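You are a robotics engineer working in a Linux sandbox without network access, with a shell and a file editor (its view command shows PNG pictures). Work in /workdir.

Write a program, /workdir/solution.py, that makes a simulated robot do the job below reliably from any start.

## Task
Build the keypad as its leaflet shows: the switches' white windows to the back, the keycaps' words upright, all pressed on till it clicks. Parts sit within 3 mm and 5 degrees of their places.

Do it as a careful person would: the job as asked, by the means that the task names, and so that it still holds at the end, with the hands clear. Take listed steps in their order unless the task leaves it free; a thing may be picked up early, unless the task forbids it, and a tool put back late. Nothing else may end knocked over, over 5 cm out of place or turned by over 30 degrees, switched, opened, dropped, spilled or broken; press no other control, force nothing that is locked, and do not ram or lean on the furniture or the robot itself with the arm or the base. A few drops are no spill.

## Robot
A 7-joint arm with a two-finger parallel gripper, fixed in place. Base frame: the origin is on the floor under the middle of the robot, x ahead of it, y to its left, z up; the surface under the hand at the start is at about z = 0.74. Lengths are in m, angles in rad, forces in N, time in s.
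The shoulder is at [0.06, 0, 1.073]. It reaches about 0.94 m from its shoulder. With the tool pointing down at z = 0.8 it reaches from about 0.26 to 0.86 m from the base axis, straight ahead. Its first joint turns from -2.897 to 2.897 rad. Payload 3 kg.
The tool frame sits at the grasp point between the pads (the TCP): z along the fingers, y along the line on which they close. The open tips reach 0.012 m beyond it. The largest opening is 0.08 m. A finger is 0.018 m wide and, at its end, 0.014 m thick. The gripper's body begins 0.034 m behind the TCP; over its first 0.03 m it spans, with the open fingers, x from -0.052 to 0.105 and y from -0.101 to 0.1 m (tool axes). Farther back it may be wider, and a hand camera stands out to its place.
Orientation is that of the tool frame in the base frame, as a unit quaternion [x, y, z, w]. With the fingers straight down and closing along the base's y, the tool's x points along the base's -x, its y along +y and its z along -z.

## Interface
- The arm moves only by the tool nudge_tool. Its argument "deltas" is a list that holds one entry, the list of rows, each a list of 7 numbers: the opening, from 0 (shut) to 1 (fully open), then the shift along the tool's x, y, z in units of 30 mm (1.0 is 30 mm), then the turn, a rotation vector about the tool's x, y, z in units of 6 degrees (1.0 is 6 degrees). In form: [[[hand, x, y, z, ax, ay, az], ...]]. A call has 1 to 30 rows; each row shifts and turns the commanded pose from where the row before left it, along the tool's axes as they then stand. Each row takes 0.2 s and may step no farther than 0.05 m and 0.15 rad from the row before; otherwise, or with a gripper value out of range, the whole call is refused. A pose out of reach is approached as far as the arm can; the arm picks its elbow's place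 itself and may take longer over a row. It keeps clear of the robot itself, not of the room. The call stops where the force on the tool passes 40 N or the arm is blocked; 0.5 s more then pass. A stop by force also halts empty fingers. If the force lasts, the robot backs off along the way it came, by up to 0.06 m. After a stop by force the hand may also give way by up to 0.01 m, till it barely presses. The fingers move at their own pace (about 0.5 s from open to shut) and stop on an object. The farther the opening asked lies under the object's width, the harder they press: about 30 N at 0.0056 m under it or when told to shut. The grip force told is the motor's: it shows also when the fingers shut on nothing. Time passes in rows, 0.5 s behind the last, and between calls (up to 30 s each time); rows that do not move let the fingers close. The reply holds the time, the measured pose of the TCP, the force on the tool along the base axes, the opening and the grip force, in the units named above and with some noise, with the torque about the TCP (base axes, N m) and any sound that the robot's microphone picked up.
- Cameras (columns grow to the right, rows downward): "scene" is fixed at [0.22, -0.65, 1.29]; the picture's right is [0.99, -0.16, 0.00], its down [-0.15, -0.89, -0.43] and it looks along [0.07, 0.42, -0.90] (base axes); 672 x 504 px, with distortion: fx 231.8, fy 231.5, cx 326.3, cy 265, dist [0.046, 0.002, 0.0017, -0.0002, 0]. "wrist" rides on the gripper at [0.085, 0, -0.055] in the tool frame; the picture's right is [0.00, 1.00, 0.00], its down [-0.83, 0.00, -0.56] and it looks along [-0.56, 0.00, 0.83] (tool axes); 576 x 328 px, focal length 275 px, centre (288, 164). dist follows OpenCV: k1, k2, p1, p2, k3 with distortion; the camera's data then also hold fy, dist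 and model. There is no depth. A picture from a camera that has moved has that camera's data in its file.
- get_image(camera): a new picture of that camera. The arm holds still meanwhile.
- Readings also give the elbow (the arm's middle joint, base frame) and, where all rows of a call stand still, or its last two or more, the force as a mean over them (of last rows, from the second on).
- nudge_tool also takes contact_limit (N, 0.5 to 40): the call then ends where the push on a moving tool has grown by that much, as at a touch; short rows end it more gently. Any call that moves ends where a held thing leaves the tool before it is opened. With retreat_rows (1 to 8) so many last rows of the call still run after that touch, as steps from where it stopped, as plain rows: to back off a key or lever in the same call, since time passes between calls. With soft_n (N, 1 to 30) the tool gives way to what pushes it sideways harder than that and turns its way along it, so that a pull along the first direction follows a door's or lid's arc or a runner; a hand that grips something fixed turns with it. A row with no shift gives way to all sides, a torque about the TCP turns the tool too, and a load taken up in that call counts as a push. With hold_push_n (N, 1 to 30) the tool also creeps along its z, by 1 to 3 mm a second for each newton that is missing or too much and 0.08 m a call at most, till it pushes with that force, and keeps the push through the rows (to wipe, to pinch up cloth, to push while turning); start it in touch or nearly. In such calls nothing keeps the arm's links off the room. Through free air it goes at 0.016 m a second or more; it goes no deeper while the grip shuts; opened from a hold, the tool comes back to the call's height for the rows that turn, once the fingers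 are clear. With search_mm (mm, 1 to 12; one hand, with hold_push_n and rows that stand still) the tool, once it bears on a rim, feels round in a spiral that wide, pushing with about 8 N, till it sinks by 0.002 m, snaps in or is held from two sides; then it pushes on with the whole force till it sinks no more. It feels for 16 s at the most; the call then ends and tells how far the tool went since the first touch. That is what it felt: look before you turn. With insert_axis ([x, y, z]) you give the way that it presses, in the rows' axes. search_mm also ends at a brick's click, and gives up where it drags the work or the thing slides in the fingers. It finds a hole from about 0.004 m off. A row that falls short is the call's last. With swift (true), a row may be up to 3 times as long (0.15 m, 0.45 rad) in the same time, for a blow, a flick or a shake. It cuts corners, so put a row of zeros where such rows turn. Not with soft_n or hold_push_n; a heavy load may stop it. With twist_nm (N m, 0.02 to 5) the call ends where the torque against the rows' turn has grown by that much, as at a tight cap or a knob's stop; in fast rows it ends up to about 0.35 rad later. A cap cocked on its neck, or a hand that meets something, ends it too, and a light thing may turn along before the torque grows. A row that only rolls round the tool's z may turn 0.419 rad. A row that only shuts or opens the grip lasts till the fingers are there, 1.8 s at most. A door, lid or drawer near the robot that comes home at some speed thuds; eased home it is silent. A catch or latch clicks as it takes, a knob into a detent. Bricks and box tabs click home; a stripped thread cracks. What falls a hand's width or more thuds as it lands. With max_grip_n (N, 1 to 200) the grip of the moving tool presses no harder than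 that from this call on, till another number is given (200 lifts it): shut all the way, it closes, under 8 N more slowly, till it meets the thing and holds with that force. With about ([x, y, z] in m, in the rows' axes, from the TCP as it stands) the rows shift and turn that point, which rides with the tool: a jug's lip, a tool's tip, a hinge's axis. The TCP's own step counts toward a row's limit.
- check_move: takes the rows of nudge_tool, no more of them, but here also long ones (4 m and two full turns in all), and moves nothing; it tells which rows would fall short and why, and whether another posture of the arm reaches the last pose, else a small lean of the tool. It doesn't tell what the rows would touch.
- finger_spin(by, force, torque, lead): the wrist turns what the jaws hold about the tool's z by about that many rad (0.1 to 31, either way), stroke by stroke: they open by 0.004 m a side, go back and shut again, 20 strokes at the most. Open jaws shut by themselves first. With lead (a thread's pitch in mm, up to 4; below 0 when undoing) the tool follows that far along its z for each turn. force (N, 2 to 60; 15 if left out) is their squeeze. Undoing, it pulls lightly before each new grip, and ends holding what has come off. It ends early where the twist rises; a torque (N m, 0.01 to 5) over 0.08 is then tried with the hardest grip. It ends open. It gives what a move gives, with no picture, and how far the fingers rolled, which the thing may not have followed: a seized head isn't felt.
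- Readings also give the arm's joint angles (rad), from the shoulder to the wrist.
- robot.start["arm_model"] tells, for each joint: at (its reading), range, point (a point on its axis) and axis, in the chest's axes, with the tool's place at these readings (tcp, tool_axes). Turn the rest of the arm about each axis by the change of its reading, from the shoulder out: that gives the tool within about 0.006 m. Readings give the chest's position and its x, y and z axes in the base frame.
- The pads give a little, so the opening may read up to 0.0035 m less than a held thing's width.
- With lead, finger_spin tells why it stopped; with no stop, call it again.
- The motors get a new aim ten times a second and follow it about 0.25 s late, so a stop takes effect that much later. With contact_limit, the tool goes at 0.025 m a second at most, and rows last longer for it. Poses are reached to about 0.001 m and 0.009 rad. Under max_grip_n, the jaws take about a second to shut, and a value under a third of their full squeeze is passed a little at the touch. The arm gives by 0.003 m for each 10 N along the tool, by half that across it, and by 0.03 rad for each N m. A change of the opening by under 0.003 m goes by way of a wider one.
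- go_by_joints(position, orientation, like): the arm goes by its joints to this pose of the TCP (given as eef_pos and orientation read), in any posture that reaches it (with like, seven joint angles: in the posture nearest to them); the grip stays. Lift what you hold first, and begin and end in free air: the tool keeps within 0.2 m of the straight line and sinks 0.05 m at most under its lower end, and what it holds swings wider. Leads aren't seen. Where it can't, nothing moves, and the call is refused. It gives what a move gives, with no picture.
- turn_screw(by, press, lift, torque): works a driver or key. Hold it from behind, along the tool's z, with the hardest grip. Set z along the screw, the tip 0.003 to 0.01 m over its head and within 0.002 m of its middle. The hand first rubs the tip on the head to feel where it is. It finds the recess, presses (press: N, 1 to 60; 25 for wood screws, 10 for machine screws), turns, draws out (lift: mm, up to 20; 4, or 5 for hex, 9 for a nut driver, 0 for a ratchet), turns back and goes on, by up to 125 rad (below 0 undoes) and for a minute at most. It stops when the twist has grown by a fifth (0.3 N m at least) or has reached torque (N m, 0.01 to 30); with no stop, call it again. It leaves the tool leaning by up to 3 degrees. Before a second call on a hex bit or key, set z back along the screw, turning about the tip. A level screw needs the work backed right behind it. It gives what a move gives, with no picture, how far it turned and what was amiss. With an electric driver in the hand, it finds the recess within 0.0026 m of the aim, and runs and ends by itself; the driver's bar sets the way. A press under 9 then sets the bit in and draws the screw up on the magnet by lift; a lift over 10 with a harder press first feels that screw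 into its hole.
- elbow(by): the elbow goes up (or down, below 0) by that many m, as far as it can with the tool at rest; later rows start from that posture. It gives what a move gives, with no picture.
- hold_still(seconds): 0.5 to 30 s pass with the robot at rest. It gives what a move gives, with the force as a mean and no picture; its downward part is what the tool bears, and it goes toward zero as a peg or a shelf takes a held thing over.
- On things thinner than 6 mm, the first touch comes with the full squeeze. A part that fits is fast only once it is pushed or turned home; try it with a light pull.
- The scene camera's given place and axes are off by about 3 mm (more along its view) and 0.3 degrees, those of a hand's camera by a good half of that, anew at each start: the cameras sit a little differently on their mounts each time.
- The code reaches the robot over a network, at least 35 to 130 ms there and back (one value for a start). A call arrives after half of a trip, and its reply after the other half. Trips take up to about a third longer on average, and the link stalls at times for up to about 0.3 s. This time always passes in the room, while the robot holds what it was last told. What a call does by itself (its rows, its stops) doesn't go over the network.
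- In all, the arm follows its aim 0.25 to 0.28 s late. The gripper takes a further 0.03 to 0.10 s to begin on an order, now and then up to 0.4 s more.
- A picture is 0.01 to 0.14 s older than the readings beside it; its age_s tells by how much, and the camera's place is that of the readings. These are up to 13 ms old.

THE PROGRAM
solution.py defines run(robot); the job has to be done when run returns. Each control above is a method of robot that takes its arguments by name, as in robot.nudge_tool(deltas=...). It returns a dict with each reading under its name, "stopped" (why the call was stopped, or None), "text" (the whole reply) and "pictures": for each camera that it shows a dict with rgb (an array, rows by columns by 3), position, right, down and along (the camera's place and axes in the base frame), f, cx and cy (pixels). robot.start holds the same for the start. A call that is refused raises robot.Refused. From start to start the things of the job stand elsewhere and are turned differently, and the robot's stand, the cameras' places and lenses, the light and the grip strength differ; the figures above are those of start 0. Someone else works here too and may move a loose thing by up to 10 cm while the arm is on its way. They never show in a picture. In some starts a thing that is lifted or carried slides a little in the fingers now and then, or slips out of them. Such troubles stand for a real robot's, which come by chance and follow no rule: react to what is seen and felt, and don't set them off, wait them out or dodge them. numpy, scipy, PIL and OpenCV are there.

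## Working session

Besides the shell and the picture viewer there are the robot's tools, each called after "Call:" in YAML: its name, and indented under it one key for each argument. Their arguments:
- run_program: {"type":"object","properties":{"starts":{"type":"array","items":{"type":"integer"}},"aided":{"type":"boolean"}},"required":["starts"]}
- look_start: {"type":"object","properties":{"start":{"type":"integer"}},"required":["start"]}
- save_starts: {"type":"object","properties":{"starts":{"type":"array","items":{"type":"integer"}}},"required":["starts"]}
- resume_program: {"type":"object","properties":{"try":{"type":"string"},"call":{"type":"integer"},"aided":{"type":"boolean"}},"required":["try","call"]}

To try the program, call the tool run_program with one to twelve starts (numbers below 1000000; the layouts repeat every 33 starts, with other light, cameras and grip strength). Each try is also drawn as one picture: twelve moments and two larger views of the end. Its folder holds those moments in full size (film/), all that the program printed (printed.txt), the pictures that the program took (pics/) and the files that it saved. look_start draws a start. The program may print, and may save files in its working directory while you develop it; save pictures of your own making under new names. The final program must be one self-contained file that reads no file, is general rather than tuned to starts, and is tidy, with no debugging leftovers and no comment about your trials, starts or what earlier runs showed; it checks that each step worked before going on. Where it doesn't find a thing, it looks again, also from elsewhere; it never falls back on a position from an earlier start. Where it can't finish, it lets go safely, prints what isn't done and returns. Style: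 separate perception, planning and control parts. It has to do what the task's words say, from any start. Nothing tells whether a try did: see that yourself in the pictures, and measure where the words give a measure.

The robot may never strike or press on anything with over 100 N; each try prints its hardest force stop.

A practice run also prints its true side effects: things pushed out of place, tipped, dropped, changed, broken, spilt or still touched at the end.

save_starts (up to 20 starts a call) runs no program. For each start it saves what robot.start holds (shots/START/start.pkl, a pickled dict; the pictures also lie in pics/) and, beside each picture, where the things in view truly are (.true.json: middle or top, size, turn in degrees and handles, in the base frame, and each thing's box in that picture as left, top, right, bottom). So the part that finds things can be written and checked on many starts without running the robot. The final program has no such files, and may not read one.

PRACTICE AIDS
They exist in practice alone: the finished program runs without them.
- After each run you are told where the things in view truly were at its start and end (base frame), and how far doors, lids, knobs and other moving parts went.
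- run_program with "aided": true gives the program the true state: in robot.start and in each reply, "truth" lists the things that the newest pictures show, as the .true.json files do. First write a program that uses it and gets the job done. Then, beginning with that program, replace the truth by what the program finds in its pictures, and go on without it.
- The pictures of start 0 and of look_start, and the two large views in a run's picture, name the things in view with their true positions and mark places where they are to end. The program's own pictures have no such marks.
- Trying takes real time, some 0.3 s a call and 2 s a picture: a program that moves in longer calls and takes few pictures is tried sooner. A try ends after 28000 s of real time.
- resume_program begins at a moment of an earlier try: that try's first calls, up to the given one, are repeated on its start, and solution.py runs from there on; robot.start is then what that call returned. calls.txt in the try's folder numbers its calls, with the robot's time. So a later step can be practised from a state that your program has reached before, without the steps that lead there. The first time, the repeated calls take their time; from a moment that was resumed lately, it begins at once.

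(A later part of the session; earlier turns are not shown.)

View /tmp/a.png

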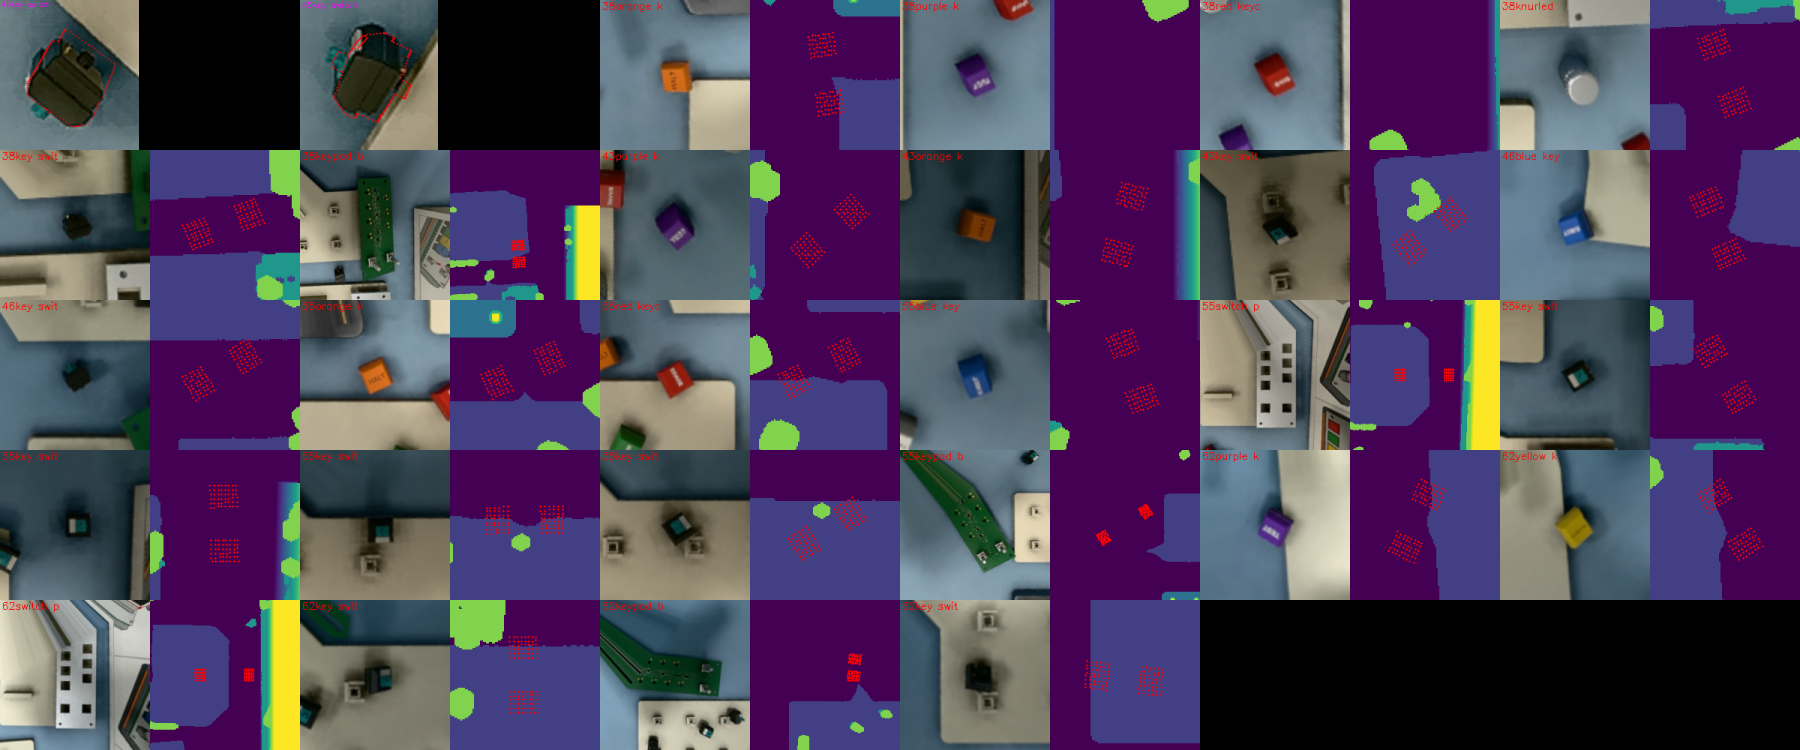

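```bash
cd /workdir && ls -la . src dev && wc -l src/*.py && cat src/00_head.py src/10_geom.py
```

```text
.:
total 36
drwxr-xr-x  8 agent agent 4096 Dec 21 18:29 .
drwxr-xr-x 22 root  root  4096 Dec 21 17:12 ..
drwxr-xr-x  3 agent agent 4096 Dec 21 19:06 dev
drwxr-xr-x  2 agent agent 4096 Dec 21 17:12 pics
drwxr-xr-x 31 agent agent 4096 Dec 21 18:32 runs
drwxr-xr-x 40 agent agent 4096 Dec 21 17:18 shots
-rw-r--r--  1 agent agent 3222 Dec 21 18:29 solution.py
drwxr-xr-x  2 agent agent 4096 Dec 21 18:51 src
drwxr-xr-x  3 agent agent 4096 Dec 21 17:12 start0

dev:
total 92
drwxr-xr-x 3 agent agent 4096 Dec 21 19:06 .
drwxr-xr-x 8 agent agent 4096 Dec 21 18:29 ..
drwxr-xr-x 2 agent agent 4096 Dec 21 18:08 __pycache__
-rw-r--r-- 1 agent agent 1571 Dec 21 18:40 core.py
-rw-r--r-- 1 agent agent  668 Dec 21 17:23 crops.py
-rw-r--r-- 1 agent agent 1678 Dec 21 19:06 data.py
-rw-r--r-- 1 agent agent 5819 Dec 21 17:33 eng.py
-rw-r--r-- 1 agent agent 3222 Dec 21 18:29 gather.py
-rw-r--r-- 1 agent agent 2175 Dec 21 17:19 lib0.py
-rw-r--r-- 1 agent agent  735 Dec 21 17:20 m.py
-rw-r--r-- 1 agent agent 1464 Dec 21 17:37 meas2.py
-rw-r--r-- 1 agent agent 2431 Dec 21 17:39 meas3.py
-rw-r--r-- 1 agent agent 2544 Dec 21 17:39 meas4.py
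-rw-r--r-- 1 agent agent 1052 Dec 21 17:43 meas5.py
-rw-r--r-- 1 agent agent 1184 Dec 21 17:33 meas_base.py
-rw-r--r-- 1 agent agent 1270 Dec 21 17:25 ortho.py
-rw-r--r-- 1 agent agent 1288 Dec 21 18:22 t.py
-rw-r--r-- 1 agent agent 1673 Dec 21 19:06 t1.py
-rw-r--r-- 1 agent agent  380 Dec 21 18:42 t1.sh
-rw-r--r-- 1 agent agent  845 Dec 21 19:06 t2.py
-rw-r--r-- 1 agent agent 2435 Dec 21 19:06 t3.py
-rw-r--r-- 1 agent agent 2823 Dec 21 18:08 xp.py

src:
total 84
drwxr-xr-x 2 agent agent  4096 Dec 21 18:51 .
drwxr-xr-x 8 agent agent  4096 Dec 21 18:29 ..
-rw-r--r-- 1 agent agent   631 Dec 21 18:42 00_head.py
-rw-r--r-- 1 agent agent  7224 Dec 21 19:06 10_geom.py
-rw-r--r-- 1 agent agent  8521 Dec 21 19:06 20_product.py
-rw-r--r-- 1 agent agent  9776 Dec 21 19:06 30_see.py
-rw-r--r-- 1 agent agent  1231 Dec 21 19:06 31_find.py
-rw-r--r-- 1 agent agent 11716 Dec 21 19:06 32_parts.py
-rw-r--r-- 1 agent agent  4625 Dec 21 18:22 40_kin.py
-rw-r--r-- 1 agent agent 10372 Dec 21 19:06 41_plan.py
-rw-r--r-- 1 agent agent  2537 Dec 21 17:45 50_arm.py
   20 src/00_head.py
  173 src/10_geom.py
  149 src/20_product.py
  192 src/30_see.py
   26 src/31_find.py
  213 src/32_parts.py
   81 src/40_kin.py
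  178 src/41_plan.py
   58 src/50_arm.py
 1090 total
"""Assembles the keypad of the leaflet: board, plate, seven switches, seven keycaps, two knobs.

The file has five parts: geometry, the product, perception, planning and control; the job at
its end ties them together. Lengths are in m and angles in rad unless a name says otherwise.
A pose is a 4 x 4 matrix. In the keypad's frame x points right, y to the back and z up.
"""
import itertools
from dataclasses import dataclass, field
from functools import cache, cached_property

import cv2
import numpy as np
from scipy import ndimage
from scipy.spatial.transform import Rotation

MM = 1e-3
DEG = np.pi / 180
X, Y, Z = np.eye(3)


# ======================================================================================
# Geometry
# ======================================================================================

def pose_of(position=(0, 0, 0), axes=None):
    pose = np.eye(4)
    pose[:3, 3] = position
    if axes is not None:
        pose[:3, :3] = axes
    return pose


def turn(vector):
    """The rotation matrix of a rotation vector."""
    return cv2.Rodrigues(np.asarray(vector, float))[0]


def turn_vector(axes):
    return Rotation.from_matrix(axes[:3, :3]).as_rotvec()


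def turn_between(direction, other):
    """The shortest rotation vector that takes one unit vector to another."""
    axis = np.cross(direction, other)
    return unit(axis) * np.arctan2(np.linalg.norm(axis), direction @ other)


def turned(vector, about=(0, 0, 0)):
    """The pose that turns things about a point."""
    return pose_of(about - turn(vector) @ about, turn(vector))


def inverse(pose):
    return pose_of(-pose[:3, :3].T @ pose[:3, 3], pose[:3, :3].T)


def apply(pose, points):
    return np.asarray(points) @ pose[:3, :3].T + pose[:3, 3]


def shifted(pose, offset):
    return pose_of(pose[:3, 3] + offset, pose[:3, :3])


def stepped(pose, step):
    """The pose after a shift step[:3] and a turn step[3:] in its own axes."""
    return pose @ pose_of(step[:3], turn(step[3:]))


def step_between(pose, other):
    change = inverse(pose) @ other
    return np.r_[change[:3, 3], turn_vector(change)]


def unit(vector):
    return vector / (np.linalg.norm(vector, axis=-1, keepdims=True) + 1e-12)


def ramp(values, zero, one):
    """Goes from 0 to 1 as the values go from one level to another."""
    return np.clip((values - zero) / (one - zero), 0, 1)


def heading(vector):
    return np.arctan2(vector[1], vector[0])


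def wrapped(angle):
    return (angle + np.pi) % (2 * np.pi) - np.pi


def tilt_of(pose):
    return np.arccos(np.clip(pose[2, 2], -1, 1))


def levelled(pose):
    return pose_of(pose[:3, 3], turn(turn_between(pose[:3, 2], Z)) @ pose[:3, :3])


def square(width, depth=None, at=(0, 0)):
    corners = np.array([(1, 1), (-1, 1), (-1, -1), (1, -1)]) * (width, depth or width) / 2
    return corners + at


def circle(diameter, at=(0, 0), count=16):
    angles = np.arange(count) * 2 * np.pi / count
    return np.c_[np.cos(angles), np.sin(angles)] * diameter / 2 + at


def rounded(width, depth, radius):
    arc = np.linspace(0, np.pi / 2, 5)
    return np.vstack([centre + radius * np.c_[np.cos(arc + k * np.pi / 2), np.sin(arc + k * np.pi / 2)]
                      for k, centre in enumerate(square(width - 2 * radius, depth - 2 * radius))])


class Solid:
    """A convex solid between two level outlines (given in mm, anticlockwise)."""

    def __init__(self, material, outline, bottom, top=None, top_outline=None):
        self.material, self.given = material, (outline, bottom, top, top_outline)
        self.flat = top is None
        top = bottom + 0.02 if self.flat else top
        top_outline = outline if top_outline is None else top_outline
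        count = len(outline)
        low = np.c_[outline, np.full(count, bottom)] * MM
        high = np.c_[top_outline, np.full(count, top)] * MM
        self.corners = np.vstack([low, high])
        normals = np.vstack([unit(np.cross(np.roll(low, -1, 0) - low, high - low)), -Z, Z])
        self.planes = np.c_[normals, -(normals * np.vstack([low, low[0], high[0]])).sum(1)]
        self.edges = []                   # from, to, the two faces, whether it is a mere facet line
        for i in range(count):
            j = (i + 1) % count
            self.edges.append((high[i], high[j], i, count + 1, False))
            if not self.flat:
                self.edges.append((low[i], low[j], i, count, False))
                self.edges.append((low[j], high[j], i, j, count > 6))

    def moved(self, offset):
        shift = offset / MM
        return Solid(self.material, *(None if value is None else value + by
                                      for value, by in zip(self.given, (shift[:2], shift[2], shift[2], shift[:2]))))


class Shape:
    """A thing made of convex solids, with points strung along all their edges."""

    def __init__(self, solids, spacing=1.0):
        self.solids = solids
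        self.materials = np.array([solid.material for solid in solids] + ["outside"])
        self.corners = np.vstack([solid.corners for solid in solids])
        self.planes = np.vstack([solid.planes for solid in solids])
        self.first_face = np.cumsum([0] + [len(solid.planes) for solid in solids])[:-1]
        rows = []
        for solid, first in zip(solids, self.first_face):
            for start, end, face, other, facet in solid.edges:
                count = max(1, int(np.linalg.norm(end - start) / (spacing * MM) + 0.37))
                rows += [(*(start + (end - start) * (k + 0.5) / count), *unit(end - start),
                          first + face, first + other, facet) for k in range(count)]
        rows = np.array(rows)
        self.points, self.tangents = rows[:, :3], rows[:, 3:6]
        self.faces, self.facet = rows[:, 6:8].astype(int), rows[:, 8] > 0

    def cast(self, eye, rays):
        """For rays from one eye or one each: how far they get, and which solid they meet (-1: none)."""
        slope = rays @ self.planes[:, :3].T
        reach = -(eye @ self.planes[:, :3].T + self.planes[:, 3]) / np.where(slope == 0, 1e-12, slope)
        enter = np.maximum.reduceat(np.where(slope < 0, reach, 0), self.first_face, axis=1)
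        leave = np.minimum.reduceat(np.where(slope >= 0, reach, np.inf), self.first_face, axis=1)
        depth = np.where(enter < leave, enter, np.inf)
        nearest = depth.min(1)
        return nearest, np.where(np.isfinite(nearest), depth.argmin(1), -1)

    def clearance(self, points):
        """A lower bound on each point's distance from the shape; below 0 inside it."""
        height = points @ self.planes[:, :3].T + self.planes[:, 3]
        return np.maximum.reduceat(height, self.first_face, axis=1).min(1)

    def patches(self, spacing):
        """The surface in small pieces: their middles, normals times areas, and materials."""
        low, high = self.corners.min(0), self.corners.max(0)
        owner = np.searchsorted(self.first_face, np.arange(len(self.planes)), "right") - 1
        pieces = []
        for axis, side in itertools.product(range(3), (1, -1)):
            counts = np.where(np.arange(3) == axis, 1, np.ceil((high - low) / spacing)).astype(int)
            cell, way = (high - low) / counts, np.eye(3)[axis] * side
            eyes = low + (np.indices(counts).reshape(3, -1).T + 0.5) * cell - way
            depth, solid = self.cast(eyes, way[None])
            points, solid = (eyes + np.nan_to_num(depth, posinf=0)[:, None] * way)[solid >= 0], solid[solid >= 0]
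            height = np.where(owner == solid[:, None], points @ self.planes[:, :3].T + self.planes[:, 3], -1)
            normals = self.planes[height.argmax(1), :3]
            areas = np.abs(normals @ way) * cell.prod() / cell[axis]
            pieces.append((points, normals * areas[:, None], self.materials[solid]))
        return [np.concatenate(column) for column in zip(*pieces)]
```

```bash
cd /workdir && cat src/20_product.py
```

```text
# ======================================================================================
# The product and the hand
# ======================================================================================

STUDS = [(-69, -19), (-69, 19), (69, -23), (69, 23)]
SHAFTS = [(46, 16), (46, -16)]
KEYS = {"white": (-43, 16), "purple": (-21, 16), "orange": (1, 16),
        "red": (-54, -16), "green": (-32, -16), "yellow": (-10, -16), "blue": (12, -16)}

BENCH = 0.74
BASE_HEIGHT, TRAY_HEIGHT, RAIL_HEIGHT, CLUTTER_HEIGHT = 12 * MM, 6 * MM, 12 * MM, 26 * MM
BASE = Shape([Solid("base", rounded(162.5, 70.3, 5.7), 0), Solid("stripe", square(136, 4.1, (0, -33.1)), 0.2)]
             + [Solid("brass", circle(7, at, 12), 0, 8) for at in STUDS]
             + [Solid("stud", circle(4, at, 12), 8, 15.6) for at in STUDS]
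             + [Solid("stud", circle(4, at, 12), 15.6, 19.5, circle(1.9, at, 12)) for at in STUDS], 1.5)
BOARD = Shape([Solid("green", square(150, 58), -1.6, 0), Solid("sockets", square(80, 40, (-21, 0)), -5, -1.6)]
              + [Solid("bare", circle(4.4, at, 12), 0) for at in STUDS]
              + [Solid("bare", circle(4.8, at, 12), 0) for at in KEYS.values()]
              + [Solid("gold", circle(2.2, np.add(at, pad), 8), 0)
                 for at in KEYS.values() for pad in ((-3.8, 3.8), (2.5, 5.0))]
              + [Solid("encoder", square(12, at=at), 0, 5.5) for at in SHAFTS]
              + [Solid("shaft", circle(6, at, 12), 5.5, 19) for at in SHAFTS], 1.5)
PLATE = Shape([Solid("steel", square(150, 58), 0), Solid("feet", square(130, 40), -5, -4)]
              + [Solid("hole", circle(4.4, at, 12), 0.02) for at in STUDS]
              + [Solid("hole", square(14, at=at), 0.02) for at in [*KEYS.values(), *SHAFTS]], 1.5)
SWITCH = Shape([Solid("black", circle(3.8, count=8), -9.25, -5.95),
                Solid("black", square(13.7), -5.95, -0.95),
                Solid("black", square(15.6), -0.95, 1.55),
                Solid("black", square(15.6), 1.55, 5.5, square(12.1)),
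                Solid("teal", square(7.2, 6.6), 5.5, 5.7),
                Solid("teal", square(4, 1.3), 5.7, 9.25), Solid("teal", square(1.3, 4), 5.7, 9.25),
                Solid("white", square(8.1, 3.2, (0, 5)), 4.5, 5.65)], 0.8)
CAP = Shape([Solid("side", square(18), -5.5, -1), Solid("side", square(18), -1, 5.5, square(13.8)),
             Solid("top", square(13.8), 5.5)], 0.8)
KNOB = Shape([Solid("knurl", circle(20.2, count=24), -8, 7),
              Solid("knurl", circle(20.2, count=24), 7, 8, circle(18, count=24)),
              Solid("white", circle(18, count=24), 8)], 0.8)
WORDS = dict(zip(KEYS, ("COPY", "TEST", "HALT", "ERASE", "WRITE", "CHECK", "EJECT")))
DARK_WORDS = ("COPY", "HALT", "CHECK")
WORD_LENGTH, CAP_TOP = 11.3 * MM, 5.5 * MM


class Hold:
    """Two opposite faces of a part by which the pads can take it (given in mm).

    The pads close along the y of its frame. With a level for the fingertips it serves to mount
    the part; without one, only to move or right it.
    """

    def __init__(self, width, length, low, high, tips=None, yaw=0.0, at=(0, 0), deepest=-np.inf):
        self.frame = pose_of(np.r_[at, 0] * MM, turn(Z * yaw * DEG))
        self.width, self.length, self.deepest = width * MM, length * MM, deepest * MM
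        self.tips = None if tips is None else tips * MM
        self.middle = Z * (low + high) / 2 * MM
        self.face = np.array([(u, 0, z) for u in np.arange(0.5 - length / 2, length / 2)
                              for z in np.arange(low + 0.25, high, 0.5)]) * MM - self.middle


@dataclass(eq=False)
class Kind:
    """A sort of part: how it looks, how it may lie, how it is held and how it goes in."""
    name: str
    shape: Shape
    looks: dict                       # its materials, each with the likeness that it shows and a weight
    holds: list
    radius: float
    folds: int                        # in how many turns about its z its outline is the same
    entry: float                      # how far above its seat it meets the rim, stud or shaft
    word: str = ""

    @property
    def small(self):
        return self.radius < 0.02


BOARD_KIND = Kind("board", BOARD, {"green": ("green", 1), "encoder": ("not green", 2), "shaft": ("not green", 2)},
                  [Hold(58, 130, -1.6, 0, tips=-3.2)]
                  + [Hold(6, 3, 7, 19, yaw=yaw, at=at, deepest=6.5) for at in SHAFTS for yaw in range(0, 180, 30)],
                  radius=60 * MM, folds=2, entry=11.5 * MM)
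PLATE_KIND = Kind("plate", PLATE, {"steel": ("steel", 1), "hole": ("not steel", 1)}, [Hold(58, 130, -2, 0, tips=-3.2)],
                  radius=60 * MM, folds=2, entry=9.5 * MM)
SWITCH_KIND = Kind("switch", SWITCH, {"black": ("black", 1), "teal": ("teal", 2), "white": ("window", 2)},
                   [Hold(15.6, 15, -1, 1.5, tips=-0.1), Hold(15.6, 15, -1, 1.5, yaw=90)],
                   radius=10 * MM, folds=4, entry=5 * MM)
CAP_KINDS = {colour: Kind(colour + " keycap", CAP, {"side": (colour, 1), "top": (colour, 1)},
                          [Hold(18, 18, -5.5, -1, tips=-3), Hold(18, 18, -5.5, -1, yaw=90)],
                          radius=10 * MM, folds=4, entry=2.5 * MM, word=word) for colour, word in WORDS.items()}
KNOB_KIND = Kind("knob", KNOB, {"white": ("white", 1), "knurl": ("knurl", 0.5)},
                 [Hold(20.2, 3, -8, 7, tips=0, yaw=yaw) for yaw in range(0, 180, 30)],
                 radius=11 * MM, folds=24, entry=9.3 * MM)


class Step:
    """A part and its seat in the keypad's frame (given in mm), with the room for the fingers to let go."""

    def __init__(self, name, kind, at, height, room, yaw=0.0):
        self.name, self.kind, self.room = name, kind, room * MM
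        self.seat = pose_of(np.r_[at, height] * MM, turn(Z * yaw * DEG))


STEPS = ([Step("board", BOARD_KIND, (0, 0), 9.6, 8), Step("plate", PLATE_KIND, (0, 0), 14.3, 8)]
         + [Step(f"switch for the {colour} key", SWITCH_KIND, at, 15.25, 5 if at[1] > 0 else 2.4) for colour, at in KEYS.items()]
         + [Step(f"{colour} keycap", CAP_KINDS[colour], at, 27.15, 5 if at[1] > 0 else 0.7) for colour, at in KEYS.items()]
         + [Step("front knob", KNOB_KIND, SHAFTS[1], 27, 4), Step("back knob", KNOB_KIND, SHAFTS[0], 27, 4, yaw=90)])


@cache
def keypad_shape(count):
    """The keypad after so many steps."""
    return Shape(BASE.solids + [solid.moved(step.seat[:3, 3]) for step in STEPS[:count] for solid in step.kind.shape.solids
                                if count < 2 or solid.material not in ("bare", "gold", "sockets", "feet")], 1.2)


LEAFLET = Shape([Solid("paper", square(420, 200, (0, 100)), 0, 265, square(420, 7, (0, 196.5)))], 6)

CAMERA_AXIS = unit(np.array([-0.5624, 0, 0.8269]))
GIVEN_MOUNT = pose_of((0.085, 0, -0.055), np.array([Y, np.cross(CAMERA_AXIS, Y), CAMERA_AXIS]).T)
FULL_OPENING = 0.08


def finger_shape(opening):
    gap = opening / MM / 2
    return Shape([solid for side in (1, -1) for solid in (
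        Solid("finger", square(18, 16, (0, side * (gap + 8))), -8, 9.5, square(18, 14.5, (0, side * (gap + 7.25)))),
        Solid("finger", square(21, 16, (0, side * (gap + 19))), -40, -7, square(18, 9, (0, side * (gap + 12)))))], 4)


def box_points(xs, ys, zs, spacing):
    """Points through a box that is given by its bounds in mm."""
    ranges = [np.linspace(low, high, int((high - low) / spacing) + 2) for low, high in (xs, ys, zs)]
    return np.stack(np.meshgrid(*ranges), -1).reshape(-1, 3) * MM


TIP, PAD_WIDTH, FINGER_THICKNESS = 12.3 * MM, 18 * MM, 14.3 * MM
HAND_POINTS = np.vstack([box_points((-50, 37), (-103, 103), (-32.1, -32), 12), box_points((-52, 40), (-103, 103), (-90, -50), 50),
                         box_points((62, 77), (-27, 27), (-34.1, -34), 12), box_points((92, 107), (-27, 27), (-53.1, -53), 12),
                         box_points((-65, 110), (-65, 65), (-130, -85), 70), box_points((-65, 65), (-65, 65), (-280, -180), 130)])


def hand_points(opening, shut=None):
    """Points of the hand that may touch things as the fingers go from one opening to another."""
    inner, outer = (opening if shut is None else shut) / MM / 2, opening / MM / 2
    finger = np.vstack([box_points((-9, 9), (inner, outer + FINGER_THICKNESS / MM), (TIP / MM, TIP / MM), 3),
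                        box_points((-9, 9), (outer, outer + 16), (-8, 5), 9), box_points((-10, 10), (outer + 8, outer + 26), (-22, -22), 11)])
    return np.unique(np.vstack([HAND_POINTS, finger, finger * (1, -1, 1)]), axis=0)


REST_POINTS = np.unique(hand_points(0) * (1, 0, 1), axis=0)
```

```bash
cd /workdir && cat src/30_see.py src/31_find.py
```

```text
# ======================================================================================
# Perception
# ======================================================================================

HUES = {"red": (5, 9, 0.3), "orange": (27, 8, 0.4), "yellow": (49, 9, 0.45), "green": (132, 22, 0.2), "teal": (183, 10, 0.3),
        "blue": (220, 9, 0.48), "purple": (268, 22, 0.25)}     # middle and half width in degrees, least strength
BENCH_TINT = np.array([0.82, 1, 1.185])


def likeness(rgb, grey, material):
    """How much each pixel looks like a material, from 0 to 1."""
    if material.startswith("not "):
        return 1 - likeness(rgb, grey, material[4:])
    glare = ramp(rgb[..., 1], 240, 250)
    rgb = (rgb / grey / np.median(rgb[..., 1] / grey[1])).astype(np.float32)
    hue, _, value = cv2.cvtColor(rgb, cv2.COLOR_RGB2HSV).transpose(2, 0, 1)
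    spread = value - np.minimum.reduce(cv2.split(rgb))
    if material in HUES:
        middle, width, palest = HUES[material]
        coloured = (ramp(np.abs((hue - middle + 180) % 360 - 180), 1.5 * width, width)
                    * ramp(spread / (value + 0.06), palest, palest + 0.15) * ramp(value, 0.08, 0.16))
        return cv2.morphologyEx(coloured, cv2.MORPH_CLOSE, cv2.getStructuringElement(cv2.MORPH_ELLIPSE, (11, 11)))
    red, green, blue = np.log(cv2.GaussianBlur(rgb, (0, 0), 0.8) + 0.06).transpose(2, 0, 1)
    coolness = blue - 0.7 * green - 0.3 * red
    plain = ramp(np.abs(red + blue - 2 * green), 0.25, 0.15) * ramp(value, 0.2, 0.35)
    white = plain * ramp(coolness, -0.07, -0.03) * ramp(coolness, 0.16, 0.08) * ramp(value, 0.35, 0.55)
    return {"black": ramp(value + 1.5 * spread + 0.8 * np.maximum(coolness - 0.15, 0), 0.8, 0.5),
            "bench": ramp(coolness, 0.1, 0.17) * ramp(np.abs(hue - 208), 24, 18) * ramp(coolness * np.sqrt(value), 0.55, 0.45),
            "cream": plain * ramp(coolness, -0.03, -0.07) * ramp(coolness, -0.35, -0.25),
            "window": ramp(spread / (value + 0.06), 0.2, 0.1) * ramp(value, 0.45, 0.7) * ramp(coolness, -0.1, -0.06),
            "white": white, "steel": white * (1 - glare), "knurl": 0.4 + 0.5 * white}[material]


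class Camera:
    """The wrist camera's place on the tool, and the colour in which it shows grey."""

    def __init__(self):
        self.mount = GIVEN_MOUNT
        self.grey = np.ones(3)


class View:
    """A wrist picture, with the tool's pose and the fingers' opening at that moment."""

    def __init__(self, picture, opening, camera):
        self.rgb = picture["rgb"].astype(np.float32)
        self.focal = picture["f"]
        self.centre = np.array([picture["cx"], picture["cy"]]) - 0.5
        self.size = np.array(self.rgb.shape[1::-1])
        axes = Rotation.from_matrix(np.array([picture[key] for key in ("right", "down", "along")]).T)
        self.tool = pose_of(picture["position"], axes.as_matrix()) @ inverse(GIVEN_MOUNT)
        self.fingers = finger_shape(opening)
        self.camera = camera
        self.maps = {}

    @property
    def pose(self):
        return self.tool @ self.camera.mount

    def project(self, points):
        local = apply(inverse(self.pose), points)
        return self.focal * local[..., :2] / np.maximum(local[..., 2:], 1e-3) + self.centre

    def rays(self, pixels):
        return unit(np.c_[(pixels - self.centre) / self.focal, np.ones(len(pixels))]) @ self.pose[:3, :3].T

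    def sample(self, pixels, layer=None):
        """The colours, or the values of another layer, at a two-dimensional array of pixels."""
        return cv2.remap(self.rgb if layer is None else layer, pixels.astype(np.float32), None, cv2.INTER_LINEAR,
                         borderMode=cv2.BORDER_REPLICATE)

    def covered(self, things, margin=2):
        """The pixels that shapes at their poses take up."""
        mask = np.zeros(self.rgb.shape[:2], np.uint8)
        for shape, pose in things:
            for solid in shape.solids:
                outline = np.clip(self.project(apply(pose, solid.corners)), -2e4, 2e4)
                cv2.fillConvexPoly(mask, cv2.convexHull(np.rint(outline).astype(np.int32)), 1)
        return cv2.dilate(mask, np.ones((2 * margin + 1,) * 2)) > 0

    @cached_property
    def clear(self):
        """The pixels that show the room rather than the fingers or the picture's rim."""
        mask = ~self.covered([(self.fingers, self.tool)], 4)
        mask[[0, -1]] = mask[:, [0, -1]] = False
        return mask

    def likeness(self, material):
        if material not in self.maps:
            self.maps[material] = likeness(self.rgb, self.camera.grey, material).astype(np.float32)
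        return self.maps[material]

    def inside(self, pixels, margin=4):
        return ((pixels > margin) & (pixels < self.size - 1 - margin)).all(-1)

    def depth_of(self, shape, pose, pixels):
        """How far the pixels' rays get before they meet a shape, and which of its solids they meet."""
        return shape.cast(apply(inverse(pose), self.pose[:3, 3]), self.rays(pixels) @ pose[:3, :3])


@dataclass
class Edges:
    """Points on the edges of a shape as one view should show them."""
    index: np.ndarray
    pixels: np.ndarray
    normals: np.ndarray
    materials: np.ndarray             # behind and ahead of each point, along its normal


def expected_edges(shape, pose, view, hiding=()):
    eye = apply(inverse(pose), view.pose[:3, 3])
    facing = (shape.planes[:, :3] @ eye + shape.planes[:, 3] > 0)[shape.faces]
    index = np.flatnonzero(np.where(shape.facet, facing[:, 0] != facing[:, 1], facing.any(1)))
    pixels = view.project(apply(pose, shape.points[index]))
    index, pixels = index[view.inside(pixels)], pixels[view.inside(pixels)]
    ahead = view.project(apply(pose, shape.points[index] + shape.tangents[index] * 1e-4))
    normals = unit(ahead - pixels)[:, ::-1] * (1, -1)
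    distance = np.linalg.norm(shape.points[index] - eye, axis=1)
    shown = view.depth_of(shape, pose, pixels)[0] > distance - 0.3 * MM
    materials = np.transpose([shape.materials[view.depth_of(shape, pose, pixels + side * normals)[1]]
                              for side in (-0.7, 0.7)])
    shown &= materials[:, 0] != materials[:, 1]
    for other, other_pose in [(view.fingers, view.tool), *hiding]:
        for side in (-2, 2):
            shown &= view.depth_of(other, other_pose, pixels + side * normals)[0] > distance + 2 * MM
    return Edges(index[shown], pixels[shown], normals[shown], materials[shown])


def found_edges(view, edges, reach):
    """For each expected point: how many pixels along its normal an edge lies, and how strong it is."""
    if not len(edges.index):
        return np.zeros(0), np.zeros(0)
    steps = np.arange(-reach - 1, reach + 1.01, 0.5)
    line = edges.pixels[:, None] + steps[:, None] * edges.normals[:, None]
    along = edges.normals[:, None, ::-1] * (1, -1)
    profile = sum(view.sample(line + side * along) for side in (-0.8, 0, 0.8)) / 3
    slope, steps = profile[:, 2:] - profile[:, :-2], steps[2:-2]
    strength = np.sqrt((slope @ (0.3, 0.55, 0.15)) ** 2 + 0.15 * (slope ** 2).sum(2))
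    strength = ndimage.gaussian_filter1d(strength, 0.8, axis=1)
    before, middle, after = strength[:, :-2], strength[:, 1:-1], strength[:, 2:]
    merit = ((middle >= before) & (middle > after)) * np.sqrt(middle) * np.exp(-0.5 * (steps / reach) ** 2)
    best = np.arange(len(merit)), merit.argmax(1)
    fine = (before - after)[best] / ((before - 2 * middle + after)[best] - 1e-9) / 4
    return steps[best[1]] + np.clip(fine, -0.5, 0.5), np.where(merit[best] > 0, middle[best], 0)


@dataclass
class Fit:
    pose: np.ndarray
    score: float = 0.0                # the share of the expected edges that the pictures show


RIGID = np.full(6, 1.0)
LEVEL = np.array([1, 1, 1, 1e-6, 1e-6, 1])
ON_LEVEL = np.array([1, 1, 1e-6, 1e-6, 1e-6, 1])
FIXED = np.full(6, 1e-7)


def fit_shape(shape, pose, views, reaches=(4, 3, 2, 1.5), freedom=RIGID, mount_freedom=FIXED, hiding=()):
    """Moves a shape (and, if allowed, the camera's mount) till its edges lie on those of the views.

    The freedoms tell how far each may stray along and about its own axes.
    """
    first, camera = pose, views[0].camera
    first_mount, score = camera.mount, 0.0
    stiffness = (0.5 / np.r_[freedom, mount_freedom]) ** 2
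    for reach in reaches:
        slopes, offsets, strengths = [], [], []
        for view in views:
            edges = expected_edges(shape, pose, view, hiding)
            offset, strength = found_edges(view, edges, reach)
            relative = inverse(view.pose) @ pose
            points = shape.points[edges.index]
            local = apply(relative, points)
            pull = np.c_[edges.normals, -(edges.normals * local[:, :2]).sum(1) / local[:, 2]]
            pull *= view.focal / local[:, 2:]
            own = pull @ relative[:3, :3]
            slopes.append(np.c_[own, np.cross(points, own), -pull, np.cross(pull, local)])
            offsets.append(offset)
            strengths.append(strength)
        slopes, offsets, strengths = map(np.concatenate, (slopes, offsets, strengths))
        if len(offsets) < 12:
            return Fit(pose)
        strayed = np.r_[step_between(first, pose), step_between(first_mount, camera.mount)]
        trust, step = np.minimum(strengths / 15, 1), np.zeros(12)
        for spread in reach * np.array([1, 0.6, 0.4, 0.3, 0.2, 0.2]):
            weighted = slopes.T * trust ** 2 / (1 + ((slopes @ step - offsets) / spread) ** 2)
            step = np.linalg.solve(weighted @ slopes + np.diag(stiffness), weighted @ offsets - stiffness * strayed)
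        pose, camera.mount = stepped(pose, step[:6]), stepped(camera.mount, step[6:])
        score = np.mean(trust * np.exp(-0.5 * ((slopes @ step - offsets) / 0.6) ** 2))
    return Fit(pose, score)


def onto_level(view, pixels, height):
    """Where the pixels' rays meet a level plane."""
    eye, rays = view.pose[:3, 3], view.rays(pixels)
    return eye + rays * (height - eye[2]) / np.minimum(rays[:, 2:], -0.02)


def find_base(view, shape):
    """The best fit of the keypad's shape among the orange stripes in a view."""
    red, green, blue = view.rgb.transpose(2, 0, 1)
    warmth = (red - blue) / (red + green + blue + 30)
    best = Fit(np.eye(4))
    for level in (0.12, 0.2, 0.3):
        labels, _ = ndimage.label(warmth > level, np.ones((3, 3)))
        for rows, columns in ndimage.value_indices(labels, ignore_value=0).values():
            if len(rows) < 40:
                continue
            spots = onto_level(view, np.c_[columns, rows], BENCH + BASE_HEIGHT)
            spread, axes = np.linalg.eigh(np.cov(spots[:, :2].T))
            if not 0.03 < np.sqrt(spread[1]) < 0.05 or spread[0] > 0.005 ** 2:
                continue
            for side in (1, -1):
                pose = pose_of(spots.mean(0), turn(Z * heading(side * axes[:, 1]))) @ pose_of((0, 33 * MM, 0))
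                best = max(best, fit_shape(shape, pose, [view], (6, 4, 3, 2), ON_LEVEL), key=lambda fit: fit.score)
    return best
```

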